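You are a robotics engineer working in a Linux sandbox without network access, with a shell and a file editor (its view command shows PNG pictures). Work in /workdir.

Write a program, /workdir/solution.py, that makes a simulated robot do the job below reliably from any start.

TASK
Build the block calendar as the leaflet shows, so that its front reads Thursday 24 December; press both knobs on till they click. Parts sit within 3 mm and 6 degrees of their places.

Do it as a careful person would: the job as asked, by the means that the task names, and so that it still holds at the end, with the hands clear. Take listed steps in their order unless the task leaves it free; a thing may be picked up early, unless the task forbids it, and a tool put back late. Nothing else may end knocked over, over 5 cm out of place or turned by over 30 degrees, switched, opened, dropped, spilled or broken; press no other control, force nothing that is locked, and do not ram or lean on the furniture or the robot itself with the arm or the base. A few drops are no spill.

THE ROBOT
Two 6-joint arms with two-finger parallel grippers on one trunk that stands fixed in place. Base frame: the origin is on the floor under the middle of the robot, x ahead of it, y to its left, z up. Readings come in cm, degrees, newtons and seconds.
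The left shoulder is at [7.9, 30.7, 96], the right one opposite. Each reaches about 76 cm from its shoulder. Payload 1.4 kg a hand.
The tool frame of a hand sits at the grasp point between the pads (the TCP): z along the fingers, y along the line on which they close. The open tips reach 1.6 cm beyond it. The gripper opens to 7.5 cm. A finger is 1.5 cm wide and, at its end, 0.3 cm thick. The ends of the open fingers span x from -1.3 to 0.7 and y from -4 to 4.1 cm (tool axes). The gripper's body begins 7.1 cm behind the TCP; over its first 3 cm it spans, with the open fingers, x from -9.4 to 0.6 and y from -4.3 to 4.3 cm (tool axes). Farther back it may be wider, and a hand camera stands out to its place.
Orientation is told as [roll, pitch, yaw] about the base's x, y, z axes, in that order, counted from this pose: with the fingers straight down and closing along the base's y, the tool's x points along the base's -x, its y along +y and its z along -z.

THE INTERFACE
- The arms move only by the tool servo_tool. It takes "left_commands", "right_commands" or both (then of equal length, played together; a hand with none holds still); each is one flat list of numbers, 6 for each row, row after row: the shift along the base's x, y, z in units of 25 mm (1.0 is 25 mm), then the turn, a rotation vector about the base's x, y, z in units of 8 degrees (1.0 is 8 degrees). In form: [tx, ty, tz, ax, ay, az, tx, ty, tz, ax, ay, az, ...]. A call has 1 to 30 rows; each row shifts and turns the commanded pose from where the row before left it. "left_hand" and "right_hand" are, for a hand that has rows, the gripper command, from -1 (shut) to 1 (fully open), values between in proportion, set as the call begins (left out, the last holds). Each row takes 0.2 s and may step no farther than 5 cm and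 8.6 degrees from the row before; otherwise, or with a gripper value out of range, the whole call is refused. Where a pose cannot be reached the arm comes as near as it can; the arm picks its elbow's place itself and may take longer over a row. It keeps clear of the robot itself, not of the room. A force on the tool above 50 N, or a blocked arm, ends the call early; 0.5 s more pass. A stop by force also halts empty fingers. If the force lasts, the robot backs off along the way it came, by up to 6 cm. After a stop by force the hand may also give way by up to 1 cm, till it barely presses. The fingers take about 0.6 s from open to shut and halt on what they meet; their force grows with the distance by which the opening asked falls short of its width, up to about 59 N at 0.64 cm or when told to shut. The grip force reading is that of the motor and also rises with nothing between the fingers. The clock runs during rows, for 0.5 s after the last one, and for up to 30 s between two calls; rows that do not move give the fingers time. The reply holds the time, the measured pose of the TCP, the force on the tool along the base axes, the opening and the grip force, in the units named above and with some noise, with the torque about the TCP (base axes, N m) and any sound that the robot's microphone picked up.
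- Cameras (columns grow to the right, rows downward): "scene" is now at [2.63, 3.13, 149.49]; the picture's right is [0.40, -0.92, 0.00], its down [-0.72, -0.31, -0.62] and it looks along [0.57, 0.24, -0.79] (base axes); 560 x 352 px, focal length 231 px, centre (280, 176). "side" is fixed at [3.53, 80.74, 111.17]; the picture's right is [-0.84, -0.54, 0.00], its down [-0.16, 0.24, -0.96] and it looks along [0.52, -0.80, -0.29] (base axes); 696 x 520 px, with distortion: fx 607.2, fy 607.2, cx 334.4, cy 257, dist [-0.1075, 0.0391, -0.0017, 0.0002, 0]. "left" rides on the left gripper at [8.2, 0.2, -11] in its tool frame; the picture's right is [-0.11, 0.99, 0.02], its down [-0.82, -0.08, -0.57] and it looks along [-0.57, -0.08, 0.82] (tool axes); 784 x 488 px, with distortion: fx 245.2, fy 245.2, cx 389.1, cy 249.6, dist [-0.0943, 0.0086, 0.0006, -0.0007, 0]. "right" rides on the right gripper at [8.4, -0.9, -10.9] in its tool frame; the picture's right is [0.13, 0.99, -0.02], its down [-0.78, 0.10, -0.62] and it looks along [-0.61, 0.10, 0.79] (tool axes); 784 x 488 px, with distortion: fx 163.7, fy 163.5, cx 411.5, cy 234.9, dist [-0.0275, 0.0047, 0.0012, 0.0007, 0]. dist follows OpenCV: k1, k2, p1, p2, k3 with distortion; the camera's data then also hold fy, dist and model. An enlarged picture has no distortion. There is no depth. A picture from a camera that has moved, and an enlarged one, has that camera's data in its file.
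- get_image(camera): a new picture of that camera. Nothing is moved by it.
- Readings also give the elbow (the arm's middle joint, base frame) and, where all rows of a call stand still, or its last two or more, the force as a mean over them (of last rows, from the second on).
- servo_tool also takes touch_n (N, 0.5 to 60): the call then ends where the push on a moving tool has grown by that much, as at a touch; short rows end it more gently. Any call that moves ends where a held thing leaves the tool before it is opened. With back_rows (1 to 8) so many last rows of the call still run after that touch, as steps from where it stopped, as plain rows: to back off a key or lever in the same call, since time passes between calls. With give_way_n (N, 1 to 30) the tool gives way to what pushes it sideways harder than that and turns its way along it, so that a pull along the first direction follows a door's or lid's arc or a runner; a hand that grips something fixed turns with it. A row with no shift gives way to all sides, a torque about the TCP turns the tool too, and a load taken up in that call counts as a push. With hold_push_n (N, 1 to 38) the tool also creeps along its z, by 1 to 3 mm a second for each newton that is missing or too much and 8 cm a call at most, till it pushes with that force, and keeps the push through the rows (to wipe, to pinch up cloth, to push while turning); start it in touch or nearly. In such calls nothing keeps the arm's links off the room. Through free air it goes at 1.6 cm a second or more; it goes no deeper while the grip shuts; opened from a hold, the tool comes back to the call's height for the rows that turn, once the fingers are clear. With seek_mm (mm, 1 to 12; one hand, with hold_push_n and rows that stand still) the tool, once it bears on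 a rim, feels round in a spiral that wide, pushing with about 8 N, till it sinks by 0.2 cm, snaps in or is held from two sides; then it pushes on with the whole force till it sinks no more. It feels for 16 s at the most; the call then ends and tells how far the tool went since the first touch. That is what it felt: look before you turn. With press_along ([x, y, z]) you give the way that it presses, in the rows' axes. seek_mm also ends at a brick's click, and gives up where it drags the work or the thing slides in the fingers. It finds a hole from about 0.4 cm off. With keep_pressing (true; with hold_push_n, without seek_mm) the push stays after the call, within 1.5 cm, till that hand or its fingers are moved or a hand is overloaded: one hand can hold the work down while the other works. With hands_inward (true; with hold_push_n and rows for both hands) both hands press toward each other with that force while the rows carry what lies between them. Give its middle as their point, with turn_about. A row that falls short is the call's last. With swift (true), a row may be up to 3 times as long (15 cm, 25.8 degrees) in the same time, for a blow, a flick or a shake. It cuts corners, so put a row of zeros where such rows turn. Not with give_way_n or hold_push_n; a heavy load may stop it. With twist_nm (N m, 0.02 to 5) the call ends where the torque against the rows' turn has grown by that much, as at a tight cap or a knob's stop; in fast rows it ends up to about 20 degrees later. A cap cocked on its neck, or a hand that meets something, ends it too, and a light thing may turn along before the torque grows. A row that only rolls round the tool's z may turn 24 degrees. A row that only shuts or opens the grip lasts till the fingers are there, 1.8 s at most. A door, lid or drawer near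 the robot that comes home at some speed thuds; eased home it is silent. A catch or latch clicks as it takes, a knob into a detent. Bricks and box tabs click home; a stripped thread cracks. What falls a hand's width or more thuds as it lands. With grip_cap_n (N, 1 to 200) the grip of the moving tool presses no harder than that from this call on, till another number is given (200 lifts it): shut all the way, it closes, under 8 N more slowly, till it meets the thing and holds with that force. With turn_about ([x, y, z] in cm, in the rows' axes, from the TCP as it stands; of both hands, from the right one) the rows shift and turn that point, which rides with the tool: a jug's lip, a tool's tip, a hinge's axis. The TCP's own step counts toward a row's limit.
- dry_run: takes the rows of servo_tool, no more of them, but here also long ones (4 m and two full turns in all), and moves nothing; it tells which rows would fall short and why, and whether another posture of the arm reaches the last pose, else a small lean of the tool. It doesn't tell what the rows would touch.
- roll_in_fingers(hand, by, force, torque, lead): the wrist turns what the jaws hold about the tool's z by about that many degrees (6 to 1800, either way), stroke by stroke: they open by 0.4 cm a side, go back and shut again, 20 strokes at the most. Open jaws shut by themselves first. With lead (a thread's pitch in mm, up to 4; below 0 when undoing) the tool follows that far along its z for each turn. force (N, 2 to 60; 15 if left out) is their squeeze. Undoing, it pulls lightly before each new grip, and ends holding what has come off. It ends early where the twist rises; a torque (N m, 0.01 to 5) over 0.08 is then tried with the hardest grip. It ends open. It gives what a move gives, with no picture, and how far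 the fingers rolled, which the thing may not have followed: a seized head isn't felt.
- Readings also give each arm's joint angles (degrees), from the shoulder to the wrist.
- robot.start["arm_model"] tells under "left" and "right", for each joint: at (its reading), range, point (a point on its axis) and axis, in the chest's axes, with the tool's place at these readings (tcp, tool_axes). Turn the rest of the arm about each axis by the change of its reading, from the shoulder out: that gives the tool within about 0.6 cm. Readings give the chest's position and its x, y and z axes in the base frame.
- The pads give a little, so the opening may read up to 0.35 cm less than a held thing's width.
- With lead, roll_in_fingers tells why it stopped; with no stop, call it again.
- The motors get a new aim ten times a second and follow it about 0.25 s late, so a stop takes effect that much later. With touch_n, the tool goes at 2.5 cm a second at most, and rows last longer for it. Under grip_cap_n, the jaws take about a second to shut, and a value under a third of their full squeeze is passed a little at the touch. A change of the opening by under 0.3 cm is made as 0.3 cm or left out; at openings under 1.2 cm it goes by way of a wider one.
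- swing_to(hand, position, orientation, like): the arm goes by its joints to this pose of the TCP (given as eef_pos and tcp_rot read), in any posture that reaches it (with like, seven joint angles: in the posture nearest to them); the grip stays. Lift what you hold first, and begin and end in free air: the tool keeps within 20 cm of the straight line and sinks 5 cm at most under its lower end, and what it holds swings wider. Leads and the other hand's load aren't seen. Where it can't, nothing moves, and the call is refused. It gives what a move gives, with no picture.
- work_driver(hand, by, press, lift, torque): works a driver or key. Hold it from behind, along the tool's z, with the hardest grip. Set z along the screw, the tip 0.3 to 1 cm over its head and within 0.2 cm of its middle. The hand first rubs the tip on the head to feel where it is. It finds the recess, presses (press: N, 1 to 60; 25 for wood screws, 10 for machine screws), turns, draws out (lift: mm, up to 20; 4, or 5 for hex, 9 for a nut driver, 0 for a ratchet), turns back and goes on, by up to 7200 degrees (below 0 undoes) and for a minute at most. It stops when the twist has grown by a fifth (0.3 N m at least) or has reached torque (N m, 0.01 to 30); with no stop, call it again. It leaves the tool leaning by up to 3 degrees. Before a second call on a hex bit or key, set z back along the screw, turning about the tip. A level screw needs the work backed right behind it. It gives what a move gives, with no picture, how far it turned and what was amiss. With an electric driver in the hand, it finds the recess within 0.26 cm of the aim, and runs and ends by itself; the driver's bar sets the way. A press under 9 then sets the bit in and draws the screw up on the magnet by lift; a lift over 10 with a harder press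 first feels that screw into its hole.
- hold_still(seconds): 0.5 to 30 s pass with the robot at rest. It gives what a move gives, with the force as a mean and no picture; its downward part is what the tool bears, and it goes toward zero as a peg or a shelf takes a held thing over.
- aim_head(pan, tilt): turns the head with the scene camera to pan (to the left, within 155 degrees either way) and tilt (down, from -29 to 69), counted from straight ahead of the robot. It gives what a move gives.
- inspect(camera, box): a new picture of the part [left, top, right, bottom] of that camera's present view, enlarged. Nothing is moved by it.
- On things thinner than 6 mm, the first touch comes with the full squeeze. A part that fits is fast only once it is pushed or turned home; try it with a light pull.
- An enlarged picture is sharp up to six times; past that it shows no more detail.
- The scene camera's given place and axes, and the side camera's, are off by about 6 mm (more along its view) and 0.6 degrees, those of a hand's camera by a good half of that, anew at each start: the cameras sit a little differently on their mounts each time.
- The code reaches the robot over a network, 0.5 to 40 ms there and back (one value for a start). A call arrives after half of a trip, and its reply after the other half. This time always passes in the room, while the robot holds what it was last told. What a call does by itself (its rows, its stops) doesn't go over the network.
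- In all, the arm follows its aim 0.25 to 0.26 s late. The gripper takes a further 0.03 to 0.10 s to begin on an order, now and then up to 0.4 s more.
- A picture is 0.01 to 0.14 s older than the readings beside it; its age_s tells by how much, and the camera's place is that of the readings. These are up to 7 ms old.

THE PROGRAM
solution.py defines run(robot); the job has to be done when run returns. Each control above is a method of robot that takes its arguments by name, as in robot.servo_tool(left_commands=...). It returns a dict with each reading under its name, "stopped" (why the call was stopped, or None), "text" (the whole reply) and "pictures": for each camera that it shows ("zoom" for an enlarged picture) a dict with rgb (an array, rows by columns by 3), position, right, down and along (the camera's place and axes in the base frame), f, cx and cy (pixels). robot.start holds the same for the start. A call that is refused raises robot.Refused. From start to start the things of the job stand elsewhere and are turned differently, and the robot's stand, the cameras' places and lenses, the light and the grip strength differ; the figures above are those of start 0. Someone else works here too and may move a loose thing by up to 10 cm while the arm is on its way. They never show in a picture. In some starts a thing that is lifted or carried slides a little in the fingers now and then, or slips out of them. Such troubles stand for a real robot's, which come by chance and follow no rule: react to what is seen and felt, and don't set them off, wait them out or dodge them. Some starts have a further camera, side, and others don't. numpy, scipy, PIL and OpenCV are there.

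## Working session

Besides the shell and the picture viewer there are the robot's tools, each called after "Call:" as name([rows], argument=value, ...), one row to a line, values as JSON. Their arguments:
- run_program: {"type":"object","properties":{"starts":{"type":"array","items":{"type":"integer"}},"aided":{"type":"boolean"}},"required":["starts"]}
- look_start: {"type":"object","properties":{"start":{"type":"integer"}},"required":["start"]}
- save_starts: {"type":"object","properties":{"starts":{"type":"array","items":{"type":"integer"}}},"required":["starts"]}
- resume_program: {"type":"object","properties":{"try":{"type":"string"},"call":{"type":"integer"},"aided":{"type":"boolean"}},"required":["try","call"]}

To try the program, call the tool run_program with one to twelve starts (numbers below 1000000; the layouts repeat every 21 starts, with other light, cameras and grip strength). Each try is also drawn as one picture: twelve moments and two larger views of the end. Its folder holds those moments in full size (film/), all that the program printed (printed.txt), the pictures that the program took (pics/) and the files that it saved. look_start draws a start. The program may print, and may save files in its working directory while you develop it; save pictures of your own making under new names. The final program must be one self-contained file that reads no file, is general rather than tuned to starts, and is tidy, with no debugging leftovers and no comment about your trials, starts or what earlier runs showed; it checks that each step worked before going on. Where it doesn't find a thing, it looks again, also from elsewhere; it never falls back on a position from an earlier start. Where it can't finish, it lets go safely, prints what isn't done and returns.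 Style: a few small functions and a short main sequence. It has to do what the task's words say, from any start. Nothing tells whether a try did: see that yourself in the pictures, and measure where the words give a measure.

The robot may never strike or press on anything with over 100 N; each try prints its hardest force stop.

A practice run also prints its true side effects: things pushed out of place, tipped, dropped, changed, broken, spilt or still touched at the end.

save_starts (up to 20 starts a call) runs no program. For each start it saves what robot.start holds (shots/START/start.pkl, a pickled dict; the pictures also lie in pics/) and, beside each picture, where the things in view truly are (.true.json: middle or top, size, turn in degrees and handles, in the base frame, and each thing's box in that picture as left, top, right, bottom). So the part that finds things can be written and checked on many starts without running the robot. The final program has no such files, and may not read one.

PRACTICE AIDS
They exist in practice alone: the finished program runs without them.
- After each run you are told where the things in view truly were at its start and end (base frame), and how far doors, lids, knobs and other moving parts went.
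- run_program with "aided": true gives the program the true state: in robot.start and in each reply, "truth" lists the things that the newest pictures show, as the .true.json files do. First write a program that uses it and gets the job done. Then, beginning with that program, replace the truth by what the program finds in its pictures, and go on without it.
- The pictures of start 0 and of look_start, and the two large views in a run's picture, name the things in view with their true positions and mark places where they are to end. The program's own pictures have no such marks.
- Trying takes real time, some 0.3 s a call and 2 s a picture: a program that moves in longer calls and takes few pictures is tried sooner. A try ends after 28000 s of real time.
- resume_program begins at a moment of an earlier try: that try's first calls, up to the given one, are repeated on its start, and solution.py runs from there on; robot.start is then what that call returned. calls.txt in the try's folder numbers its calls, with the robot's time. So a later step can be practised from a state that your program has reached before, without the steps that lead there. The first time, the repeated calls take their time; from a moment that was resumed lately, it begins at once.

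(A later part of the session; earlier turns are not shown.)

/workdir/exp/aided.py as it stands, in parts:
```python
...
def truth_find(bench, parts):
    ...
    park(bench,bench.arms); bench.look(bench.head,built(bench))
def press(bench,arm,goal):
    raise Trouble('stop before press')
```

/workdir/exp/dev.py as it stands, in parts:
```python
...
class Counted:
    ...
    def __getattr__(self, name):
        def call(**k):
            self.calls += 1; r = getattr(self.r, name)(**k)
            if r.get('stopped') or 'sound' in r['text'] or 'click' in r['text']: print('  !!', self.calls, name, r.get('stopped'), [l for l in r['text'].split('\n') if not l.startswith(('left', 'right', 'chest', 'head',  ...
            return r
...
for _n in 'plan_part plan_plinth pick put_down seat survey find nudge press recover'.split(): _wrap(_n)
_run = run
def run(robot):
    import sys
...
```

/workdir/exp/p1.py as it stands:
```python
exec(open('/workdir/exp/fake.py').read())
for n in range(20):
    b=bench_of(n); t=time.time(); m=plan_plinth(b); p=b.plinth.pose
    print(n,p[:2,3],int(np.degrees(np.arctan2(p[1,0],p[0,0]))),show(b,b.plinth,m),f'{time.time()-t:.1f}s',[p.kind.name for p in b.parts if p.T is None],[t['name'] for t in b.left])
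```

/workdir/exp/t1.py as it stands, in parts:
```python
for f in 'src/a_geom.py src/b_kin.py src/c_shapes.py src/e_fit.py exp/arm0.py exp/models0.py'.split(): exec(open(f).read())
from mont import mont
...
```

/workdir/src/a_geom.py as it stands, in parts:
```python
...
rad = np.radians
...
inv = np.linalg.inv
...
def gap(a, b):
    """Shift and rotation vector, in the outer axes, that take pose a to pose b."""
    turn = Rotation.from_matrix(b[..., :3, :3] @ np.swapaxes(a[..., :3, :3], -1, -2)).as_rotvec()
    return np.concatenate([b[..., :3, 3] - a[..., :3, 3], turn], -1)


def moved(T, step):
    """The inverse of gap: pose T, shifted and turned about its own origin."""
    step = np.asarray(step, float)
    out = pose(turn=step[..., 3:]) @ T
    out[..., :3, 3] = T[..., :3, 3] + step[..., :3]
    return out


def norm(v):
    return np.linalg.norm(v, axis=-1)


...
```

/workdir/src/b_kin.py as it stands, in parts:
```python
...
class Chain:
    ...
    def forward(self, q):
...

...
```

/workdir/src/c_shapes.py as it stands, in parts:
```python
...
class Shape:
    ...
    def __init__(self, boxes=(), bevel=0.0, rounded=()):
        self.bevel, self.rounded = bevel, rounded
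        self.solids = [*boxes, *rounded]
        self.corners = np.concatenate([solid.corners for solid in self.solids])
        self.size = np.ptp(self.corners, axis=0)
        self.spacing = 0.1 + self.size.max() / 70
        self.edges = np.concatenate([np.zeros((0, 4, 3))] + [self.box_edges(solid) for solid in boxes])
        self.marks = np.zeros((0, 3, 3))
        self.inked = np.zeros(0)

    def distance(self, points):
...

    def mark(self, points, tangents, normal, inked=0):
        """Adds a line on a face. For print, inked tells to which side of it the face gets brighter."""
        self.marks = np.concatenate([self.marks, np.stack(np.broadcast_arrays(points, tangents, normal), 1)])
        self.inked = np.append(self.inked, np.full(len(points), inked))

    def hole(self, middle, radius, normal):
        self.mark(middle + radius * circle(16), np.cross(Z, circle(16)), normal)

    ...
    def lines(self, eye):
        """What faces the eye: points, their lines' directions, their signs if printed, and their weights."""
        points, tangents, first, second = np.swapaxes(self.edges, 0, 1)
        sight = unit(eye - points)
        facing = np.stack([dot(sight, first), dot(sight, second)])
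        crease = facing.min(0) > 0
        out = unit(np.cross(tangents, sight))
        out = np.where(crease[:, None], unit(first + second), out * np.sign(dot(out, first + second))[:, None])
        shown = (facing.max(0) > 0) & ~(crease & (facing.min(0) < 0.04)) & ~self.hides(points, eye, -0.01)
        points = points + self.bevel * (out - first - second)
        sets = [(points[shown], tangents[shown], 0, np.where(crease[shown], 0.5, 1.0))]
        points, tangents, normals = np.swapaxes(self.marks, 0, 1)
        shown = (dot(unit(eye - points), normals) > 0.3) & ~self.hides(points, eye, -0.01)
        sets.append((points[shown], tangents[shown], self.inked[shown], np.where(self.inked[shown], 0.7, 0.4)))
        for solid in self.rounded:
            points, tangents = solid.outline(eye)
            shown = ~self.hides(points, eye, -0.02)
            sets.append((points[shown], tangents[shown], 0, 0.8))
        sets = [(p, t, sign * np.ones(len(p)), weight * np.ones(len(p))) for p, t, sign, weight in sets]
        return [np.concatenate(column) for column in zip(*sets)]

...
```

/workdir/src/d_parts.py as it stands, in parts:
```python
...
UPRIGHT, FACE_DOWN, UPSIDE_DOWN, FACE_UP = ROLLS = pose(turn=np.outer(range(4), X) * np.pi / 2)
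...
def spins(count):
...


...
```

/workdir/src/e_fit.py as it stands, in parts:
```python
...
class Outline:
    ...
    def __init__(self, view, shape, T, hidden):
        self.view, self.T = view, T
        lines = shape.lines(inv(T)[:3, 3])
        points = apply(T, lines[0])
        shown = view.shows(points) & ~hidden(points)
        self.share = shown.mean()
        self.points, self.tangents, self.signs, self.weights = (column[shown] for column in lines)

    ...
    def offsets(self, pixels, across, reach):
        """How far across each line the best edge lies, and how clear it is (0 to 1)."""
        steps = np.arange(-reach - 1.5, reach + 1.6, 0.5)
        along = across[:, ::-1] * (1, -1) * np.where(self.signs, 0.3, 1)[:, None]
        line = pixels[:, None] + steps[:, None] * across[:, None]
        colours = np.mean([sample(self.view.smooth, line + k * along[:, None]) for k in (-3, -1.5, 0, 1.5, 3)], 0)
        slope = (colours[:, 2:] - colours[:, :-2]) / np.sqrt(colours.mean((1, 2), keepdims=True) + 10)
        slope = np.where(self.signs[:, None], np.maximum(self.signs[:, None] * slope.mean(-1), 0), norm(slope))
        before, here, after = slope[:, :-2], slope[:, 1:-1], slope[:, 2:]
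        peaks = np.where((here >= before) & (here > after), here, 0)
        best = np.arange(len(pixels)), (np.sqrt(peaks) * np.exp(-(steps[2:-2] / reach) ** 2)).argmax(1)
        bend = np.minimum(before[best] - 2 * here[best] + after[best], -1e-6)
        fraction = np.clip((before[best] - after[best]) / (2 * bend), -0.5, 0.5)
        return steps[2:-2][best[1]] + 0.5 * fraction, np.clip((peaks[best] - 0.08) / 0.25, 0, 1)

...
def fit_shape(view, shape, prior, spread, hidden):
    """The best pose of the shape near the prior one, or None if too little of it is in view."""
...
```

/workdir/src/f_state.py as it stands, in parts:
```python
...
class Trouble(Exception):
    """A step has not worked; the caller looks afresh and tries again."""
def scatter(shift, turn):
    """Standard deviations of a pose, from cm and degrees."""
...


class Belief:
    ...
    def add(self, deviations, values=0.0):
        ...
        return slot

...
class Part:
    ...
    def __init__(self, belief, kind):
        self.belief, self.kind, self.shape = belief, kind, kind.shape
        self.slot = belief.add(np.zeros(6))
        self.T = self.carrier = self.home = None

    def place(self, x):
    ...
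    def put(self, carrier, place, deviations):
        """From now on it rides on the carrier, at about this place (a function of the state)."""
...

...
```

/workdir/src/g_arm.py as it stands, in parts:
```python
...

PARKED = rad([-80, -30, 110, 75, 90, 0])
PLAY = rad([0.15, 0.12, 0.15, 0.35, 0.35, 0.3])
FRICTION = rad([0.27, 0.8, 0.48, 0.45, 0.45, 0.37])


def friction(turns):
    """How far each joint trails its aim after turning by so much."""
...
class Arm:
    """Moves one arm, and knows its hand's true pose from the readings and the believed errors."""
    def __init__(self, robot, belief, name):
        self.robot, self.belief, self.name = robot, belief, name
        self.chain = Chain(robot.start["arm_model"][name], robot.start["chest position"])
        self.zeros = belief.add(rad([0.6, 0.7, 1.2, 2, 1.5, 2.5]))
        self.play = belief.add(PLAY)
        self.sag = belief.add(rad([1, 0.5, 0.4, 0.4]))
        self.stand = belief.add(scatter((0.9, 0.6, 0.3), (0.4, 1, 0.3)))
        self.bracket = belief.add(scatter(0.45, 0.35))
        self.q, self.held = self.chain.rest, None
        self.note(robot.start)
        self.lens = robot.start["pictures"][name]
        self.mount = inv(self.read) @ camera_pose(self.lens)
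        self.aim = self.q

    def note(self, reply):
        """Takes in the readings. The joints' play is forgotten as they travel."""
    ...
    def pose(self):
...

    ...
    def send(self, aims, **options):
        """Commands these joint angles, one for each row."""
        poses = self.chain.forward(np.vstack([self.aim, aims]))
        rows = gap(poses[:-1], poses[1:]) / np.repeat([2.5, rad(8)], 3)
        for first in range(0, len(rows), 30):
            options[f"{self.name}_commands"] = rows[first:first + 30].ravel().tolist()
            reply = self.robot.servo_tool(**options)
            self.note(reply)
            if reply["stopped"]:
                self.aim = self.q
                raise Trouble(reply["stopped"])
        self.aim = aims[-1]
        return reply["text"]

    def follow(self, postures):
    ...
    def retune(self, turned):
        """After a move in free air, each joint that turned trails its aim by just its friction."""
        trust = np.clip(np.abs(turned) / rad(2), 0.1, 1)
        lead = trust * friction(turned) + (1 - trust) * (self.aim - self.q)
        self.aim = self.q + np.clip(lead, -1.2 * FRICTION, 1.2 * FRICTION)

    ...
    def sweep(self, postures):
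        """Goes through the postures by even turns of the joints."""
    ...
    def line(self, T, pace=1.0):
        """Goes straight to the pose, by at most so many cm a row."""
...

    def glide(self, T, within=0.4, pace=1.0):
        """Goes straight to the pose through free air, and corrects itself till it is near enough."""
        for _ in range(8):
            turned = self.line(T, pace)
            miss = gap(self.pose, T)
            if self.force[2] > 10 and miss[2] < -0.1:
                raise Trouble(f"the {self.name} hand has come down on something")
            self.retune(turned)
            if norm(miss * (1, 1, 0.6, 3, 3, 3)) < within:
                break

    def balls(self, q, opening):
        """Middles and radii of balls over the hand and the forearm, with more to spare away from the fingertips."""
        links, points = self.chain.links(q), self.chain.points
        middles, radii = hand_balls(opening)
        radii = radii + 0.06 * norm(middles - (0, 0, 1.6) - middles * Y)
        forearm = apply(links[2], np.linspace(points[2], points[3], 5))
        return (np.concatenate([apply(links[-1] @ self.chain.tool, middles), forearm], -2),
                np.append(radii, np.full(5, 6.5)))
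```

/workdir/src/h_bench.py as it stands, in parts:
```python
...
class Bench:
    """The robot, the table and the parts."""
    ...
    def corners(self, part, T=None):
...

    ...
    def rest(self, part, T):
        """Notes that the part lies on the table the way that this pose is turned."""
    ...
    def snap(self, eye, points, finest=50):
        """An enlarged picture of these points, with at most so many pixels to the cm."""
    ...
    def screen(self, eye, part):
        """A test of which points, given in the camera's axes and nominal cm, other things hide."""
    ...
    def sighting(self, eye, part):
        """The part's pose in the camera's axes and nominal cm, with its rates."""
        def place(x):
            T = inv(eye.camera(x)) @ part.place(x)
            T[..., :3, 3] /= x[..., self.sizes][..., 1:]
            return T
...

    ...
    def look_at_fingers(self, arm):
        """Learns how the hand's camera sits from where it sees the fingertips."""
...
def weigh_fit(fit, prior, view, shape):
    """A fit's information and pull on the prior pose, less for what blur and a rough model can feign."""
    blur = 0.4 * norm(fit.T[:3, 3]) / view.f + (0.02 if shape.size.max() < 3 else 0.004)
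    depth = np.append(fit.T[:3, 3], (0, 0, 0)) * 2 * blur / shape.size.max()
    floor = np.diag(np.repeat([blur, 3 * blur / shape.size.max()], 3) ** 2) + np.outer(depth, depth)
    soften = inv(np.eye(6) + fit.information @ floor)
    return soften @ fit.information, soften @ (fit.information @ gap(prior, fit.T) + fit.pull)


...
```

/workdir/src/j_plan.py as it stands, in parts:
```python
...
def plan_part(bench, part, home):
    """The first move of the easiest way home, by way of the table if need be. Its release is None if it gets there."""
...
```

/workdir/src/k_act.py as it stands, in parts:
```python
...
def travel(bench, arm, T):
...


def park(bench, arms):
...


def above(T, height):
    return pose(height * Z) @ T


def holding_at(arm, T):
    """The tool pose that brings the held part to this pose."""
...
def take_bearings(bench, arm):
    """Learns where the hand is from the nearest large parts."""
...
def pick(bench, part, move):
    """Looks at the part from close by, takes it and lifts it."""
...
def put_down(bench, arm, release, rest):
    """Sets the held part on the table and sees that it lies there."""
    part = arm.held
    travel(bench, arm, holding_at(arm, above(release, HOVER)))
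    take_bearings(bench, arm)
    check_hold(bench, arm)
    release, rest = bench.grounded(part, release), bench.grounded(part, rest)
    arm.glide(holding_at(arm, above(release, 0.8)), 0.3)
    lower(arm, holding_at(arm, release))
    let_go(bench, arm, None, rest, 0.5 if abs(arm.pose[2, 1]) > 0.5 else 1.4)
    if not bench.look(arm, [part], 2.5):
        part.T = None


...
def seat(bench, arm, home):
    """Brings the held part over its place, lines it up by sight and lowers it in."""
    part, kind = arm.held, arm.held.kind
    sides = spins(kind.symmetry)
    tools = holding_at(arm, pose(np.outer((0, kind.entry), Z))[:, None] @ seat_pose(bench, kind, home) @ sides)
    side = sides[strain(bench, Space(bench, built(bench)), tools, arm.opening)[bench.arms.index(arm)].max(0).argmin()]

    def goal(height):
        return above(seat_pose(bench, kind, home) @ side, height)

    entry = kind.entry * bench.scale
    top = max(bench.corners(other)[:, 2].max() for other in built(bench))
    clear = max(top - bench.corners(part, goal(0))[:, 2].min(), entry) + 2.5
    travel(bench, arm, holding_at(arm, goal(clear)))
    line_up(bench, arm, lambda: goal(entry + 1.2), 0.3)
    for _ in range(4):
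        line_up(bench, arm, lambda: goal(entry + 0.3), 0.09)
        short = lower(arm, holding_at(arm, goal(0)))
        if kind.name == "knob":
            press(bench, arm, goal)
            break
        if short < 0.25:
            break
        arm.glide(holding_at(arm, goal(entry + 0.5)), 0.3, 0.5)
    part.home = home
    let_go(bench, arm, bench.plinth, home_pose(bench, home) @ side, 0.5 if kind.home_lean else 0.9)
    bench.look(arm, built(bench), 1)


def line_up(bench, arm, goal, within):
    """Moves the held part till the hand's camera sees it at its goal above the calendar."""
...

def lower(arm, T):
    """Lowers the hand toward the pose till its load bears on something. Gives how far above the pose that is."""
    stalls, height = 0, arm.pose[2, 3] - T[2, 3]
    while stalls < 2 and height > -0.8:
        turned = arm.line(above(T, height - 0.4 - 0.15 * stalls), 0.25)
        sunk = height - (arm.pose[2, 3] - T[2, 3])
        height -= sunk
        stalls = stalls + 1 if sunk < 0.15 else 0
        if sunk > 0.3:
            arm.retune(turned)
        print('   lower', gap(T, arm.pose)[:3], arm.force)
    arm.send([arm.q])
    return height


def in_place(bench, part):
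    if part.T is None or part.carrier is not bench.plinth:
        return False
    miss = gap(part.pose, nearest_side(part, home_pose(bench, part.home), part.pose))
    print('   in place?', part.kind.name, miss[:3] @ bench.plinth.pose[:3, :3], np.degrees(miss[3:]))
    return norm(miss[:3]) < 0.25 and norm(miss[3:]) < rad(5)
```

View /workdir/tmp/a.png

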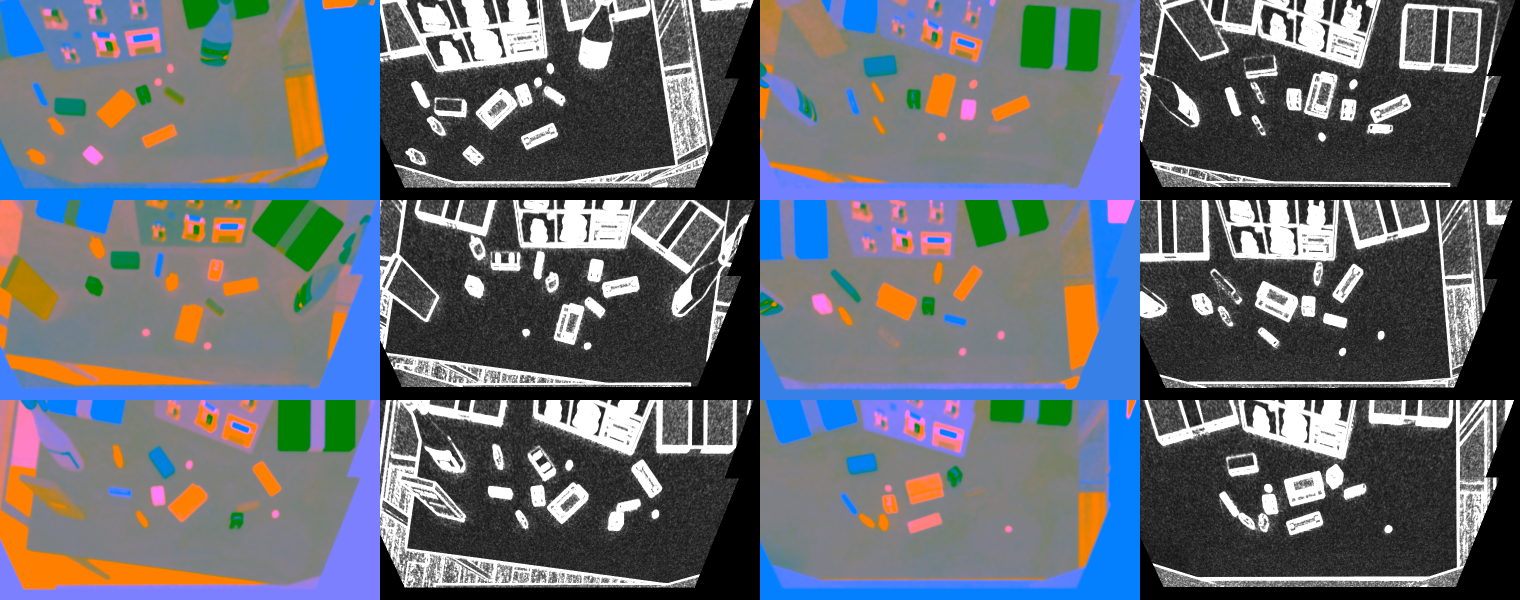

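```bash
cd /workdir && python3 - <<'E'
s=open('src/g_arm.py').read()
s=s.replace("PARKED = rad([-80, -30, 110, 75, 90, 0])","PARKED = rad([-80, -30, 95, 75, 90, 0])")
s=s.replace("FRICTION = rad([0.27, 0.8, 0.48, 0.45, 0.45, 0.37])\n","FRICTION = rad([0.27, 0.8, 0.48, 0.45, 0.45, 0.37])\nSTIFFNESS = np.repeat([7000, 1350], 3)      # N cm to the radian\nTOUCH = 3.0                                 # an upward force, in N, that friction does not feign\n")
s=s.replace("np.clip(np.abs(turned) / rad(2), 0.1, 1)","np.clip(np.abs(turned) / rad(1.3), 0.15, 1)")
s=s.replace("self.q, self.held = self.chain.rest, None","self.q, self.held, self.snaps = self.chain.rest, None, 0")
s=s.replace("""            self.note(reply)
""","""            self.note(reply)
            self.snaps += "snap" in reply["text"] or "click" in reply["text"]
""").replace("""        self.aim = aims[-1]
        return reply["text"]
""","""        self.aim = aims[-1]
""")
a=s.index('    def glide('); b=s.index('    def balls(')
s=s[:a]+'''    def glide(self, T, within=0.4, pace=1.0):
        """Goes straight to the pose and corrects itself till it is near enough, or has come down on something."""
        for _ in range(7):
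            turned = self.line(T, pace)
            miss = gap(self.pose, T)
            if self.force[2] > 1.5 * TOUCH and miss[2] < 0:
                self.send([self.q])
                break
            self.retune(turned)
            if norm(miss * (1, 1, 0.6, 3, 3, 3)) < within:
                break
        if norm(miss[:3]) > within + 0.6:
            raise Trouble(f"something is in the {self.name} hand's way")

    def lower(self, T):
        """Sinks toward the pose till the hand bears on something. Gives how far above the pose that is."""
        stalls, height = 0, self.pose[2, 3] - T[2, 3]
        while stalls < (2 if self.force[2] > TOUCH else 4) and height > -0.8:
            turned = self.line(above(T, height - 0.4 - 0.2 * stalls))
            sunk = height - (self.pose[2, 3] - T[2, 3])
            stalls, height = stalls + 1 if sunk < 0.12 else 0, height - sunk
            if not stalls and self.force[2] < TOUCH:
                self.retune(turned)
        self.send([self.q])
        return height

    def press(self, done):
        """Pushes straight down, harder and harder up to 40 N, till that has done its work."""
        start = self.q
        levers = gap(self.chain.forward(start), self.chain.forward(start + 1e-4 * np.eye(6)))[:, 2] / 1e-4
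        for push in range(4, 58, 3):
            if done() or self.force[2] > 38:
                break
            self.send([start - push * levers / STIFFNESS] * 3)
        self.send(np.linspace(self.aim, start, 6))

'''+s[b:]
open('src/g_arm.py','w').write(s)

s=open('src/a_geom.py').read()
s=s.replace("def norm(v):","def above(T, height):\n    return pose(np.multiply.outer(height, Z)) @ T\n\n\ndef norm(v):")
open('src/a_geom.py','w').write(s)

s=open('src/k_act.py').read()
s=s.replace("def above(T, height):\n    return pose(height * Z) @ T\n\n\n","")
a=s.index('def lower('); b=s.index('def in_place'); s=s[:a]+s[b:]
s=s.replace("lower(arm, holding","arm.lower(holding").replace("            press(bench, arm, goal)\n","            arm.press(lambda: arm.snaps > snaps)\n").replace("    line_up(bench, arm, lambda: goal(entry + 1.2), 0.3)\n","    line_up(bench, arm, lambda: goal(entry + 1.2), 0.3)\n    snaps = arm.snaps\n")
open('src/k_act.py','w').write(s)

s=open('src/f_state.py').read()
s=s.replace("""        self.slot = belief.add(np.zeros(6))
""","""        self.slot = belief.add(np.zeros(6))
        self.bulk = belief.add([0.05 / self.shape.size.max()])
""")
open('src/f_state.py','w').write(s)
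s=open('src/h_bench.py').read()
s=s.replace("T[..., :3, 3] /= x[..., self.sizes][..., 1:]","T[..., :3, 3] /= x[..., self.sizes][..., 1:] + x[..., part.bulk]")
s=s.replace("(0.02 if shape.size.max() < 3 else 0.004)","(0.02 if shape.size.max() < 3 else 0.004 + 0.1 * shape.bevel)")
open('src/h_bench.py','w').write(s)

# print edges are not used any more
s=open('src/c_shapes.py').read()
s=s.replace("        self.inked = np.zeros(0)\n","")
a=s.index('    def mark('); b=s.index('    def hole(')
s=s[:a]+'''    def mark(self, points, tangents, normal):
        """Adds a line on a face."""
        self.marks = np.concatenate([self.marks, np.stack(np.broadcast_arrays(points, tangents, normal), 1)])

'''+s[b:]
s=s.replace("points, their lines' directions, their signs if printed, and their weights","points, their lines' directions and their weights")
s=s.replace("tangents[shown], 0, np.where(crease","tangents[shown], np.where(crease").replace("self.inked[shown], np.where(self.inked[shown], 0.7, 0.4)))","np.full(shown.sum(), 0.4)))").replace("tangents[shown], 0, 0.8))","tangents[shown], np.full(shown.sum(), 0.8)))")
s=s.replace("        sets = [(p, t, sign * np.ones(len(p)), weight * np.ones(len(p))) for p, t, sign, weight in sets]\n","")
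open('src/c_shapes.py','w').write(s)
s=open('src/e_fit.py').read()
s=s.replace("self.points, self.tangents, self.signs, self.weights","self.points, self.tangents, self.weights").replace(" * np.where(self.signs, 0.3, 1)[:, None]","")
s=s.replace("""        slope = (colours[:, 2:] - colours[:, :-2]) / np.sqrt(colours.mean((1, 2), keepdims=True) + 10)
        slope = np.where(self.signs[:, None], np.maximum(self.signs[:, None] * slope.mean(-1), 0), norm(slope))
""","""        slope = norm(colours[:, 2:] - colours[:, :-2]) / np.sqrt(colours.mean((1, 2)) + 10)[:, None]
""")
open('src/e_fit.py','w').write(s)

s=open('exp/aided.py').read(); s=s[:s.index('def press(')]; open('exp/aided.py','w').write(s)
s=open('exp/dev.py').read()
s=s.replace("'sound' in r['text'] or 'click' in r['text']","'heard' in r['text']")
s=s.replace("_run = run\n","""_lower = Arm.lower
def lower(self, T):
    c = self.robot.calls; h = _lower(self, T); print(f'   lower {h:.2f} in {self.robot.calls-c} calls', gap(T, self.pose)[:2]); return h
Arm.lower = lower
_run = run
""")
open('exp/dev.py','w').write(s)
E
cat > exp/flips.py <<'E'
def run(robot):
    import pickle
    bench=Bench(robot); out=[]
    for arm in bench.arms:
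        bench.look_at_fingers(arm); arm.sweep([np.append(arm.q[0],PARKED[1:]),PARKED])
    truth_find(bench,bench.parts)
    def grab(eye,part,fix):
        for border in (1,):
            view=bench.snap(eye,np.concatenate([bench.corners(part)+border*w for w in (X,Y,-X,-Y)]))
            f=fit_shape(view,part.shape,bench.sighting(eye,part)[0],np.diag(scatter(.4,2)**2),bench.screen(eye,part))
            if f: out.append((part.kind.name,eye.name,f.match,f.T@fix,view.rgb,view.f,view.centre))
    for part in [bench.parts[i] for i in (5,9,3,4)]:
        fix=UPRIGHT
        if part.pose[2,2]>.9:
            T=part.pose@FACE_UP; part.put(None,lambda x:moved(T,0*x[...,:6]),scatter(.5,1)); bench.rest(part,T); fix=inv(FACE_UP)
        for _ in range(2):
            move=plan_part(bench,part,part.kind.homes[0])
            if move is None or move.release is None: break
            pick(bench,part,move); put_down(bench,move.arm,move.release,move.rest)
            if part.T is None: break
        if part.T is None or move is None: continue
        arm=move.arm; park(bench,[a for a in bench.arms if a is not arm])
        for s in spins(4):
            try: travel(bench,arm,above(part.pose@s@pose((3,0,0),np.pi*Y),5)); take_bearings(bench,arm); arm.glide(above(part.pose@s@pose((-5,0,0),np.pi*Y),5)); grab(arm,part,fix)
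            except Trouble as e: print(e)
        park(bench,bench.arms); grab(bench.head,part,fix)
        pickle.dump(out,open('faces.pkl','wb'))
E
python3 build.py aided flips dev && python3 exp/p1.py | head -1
```

```text
0 [59.7 24.1] 115 l22>32,-7/22 0.9s [] ['post holder', 'paperback']
```

```bash
cd /workdir && wc -l src/*.py exp/*.py solution.py && cat build.py
```

```text
    67 src/a_geom.py
    54 src/b_kin.py
   118 src/c_shapes.py
   107 src/d_parts.py
   142 src/e_fit.py
    94 src/f_state.py
   162 src/g_arm.py
   172 src/h_bench.py
    61 src/i_survey.py
   177 src/j_plan.py
   155 src/k_act.py
    42 exp/aided.py
    51 exp/arm0.py
    47 exp/close0.py
    64 exp/dev.py
    43 exp/fake.py
    39 exp/fine0.py
    27 exp/flips.py
    16 exp/fric.py
    11 exp/m1.py
    18 exp/m2.py
     8 exp/m3.py
    35 exp/models0.py
     4 exp/p1.py
    15 exp/p2.py
    16 exp/press0.py
    14 exp/survey0.py
    29 exp/t1.py
    30 exp/t2.py
    37 exp/t3.py
    29 exp/t4.py
  1452 solution.py
  3336 total
import sys,glob
files=sorted(glob.glob('src/*.py'))+['exp/'+a+'.py' for a in sys.argv[1:]]
open('solution.py','w').write('\n\n\n'.join(open(f).read().strip('\n') for f in files)+'\n')
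compile(open('solution.py').read(),'solution.py','exec')
```

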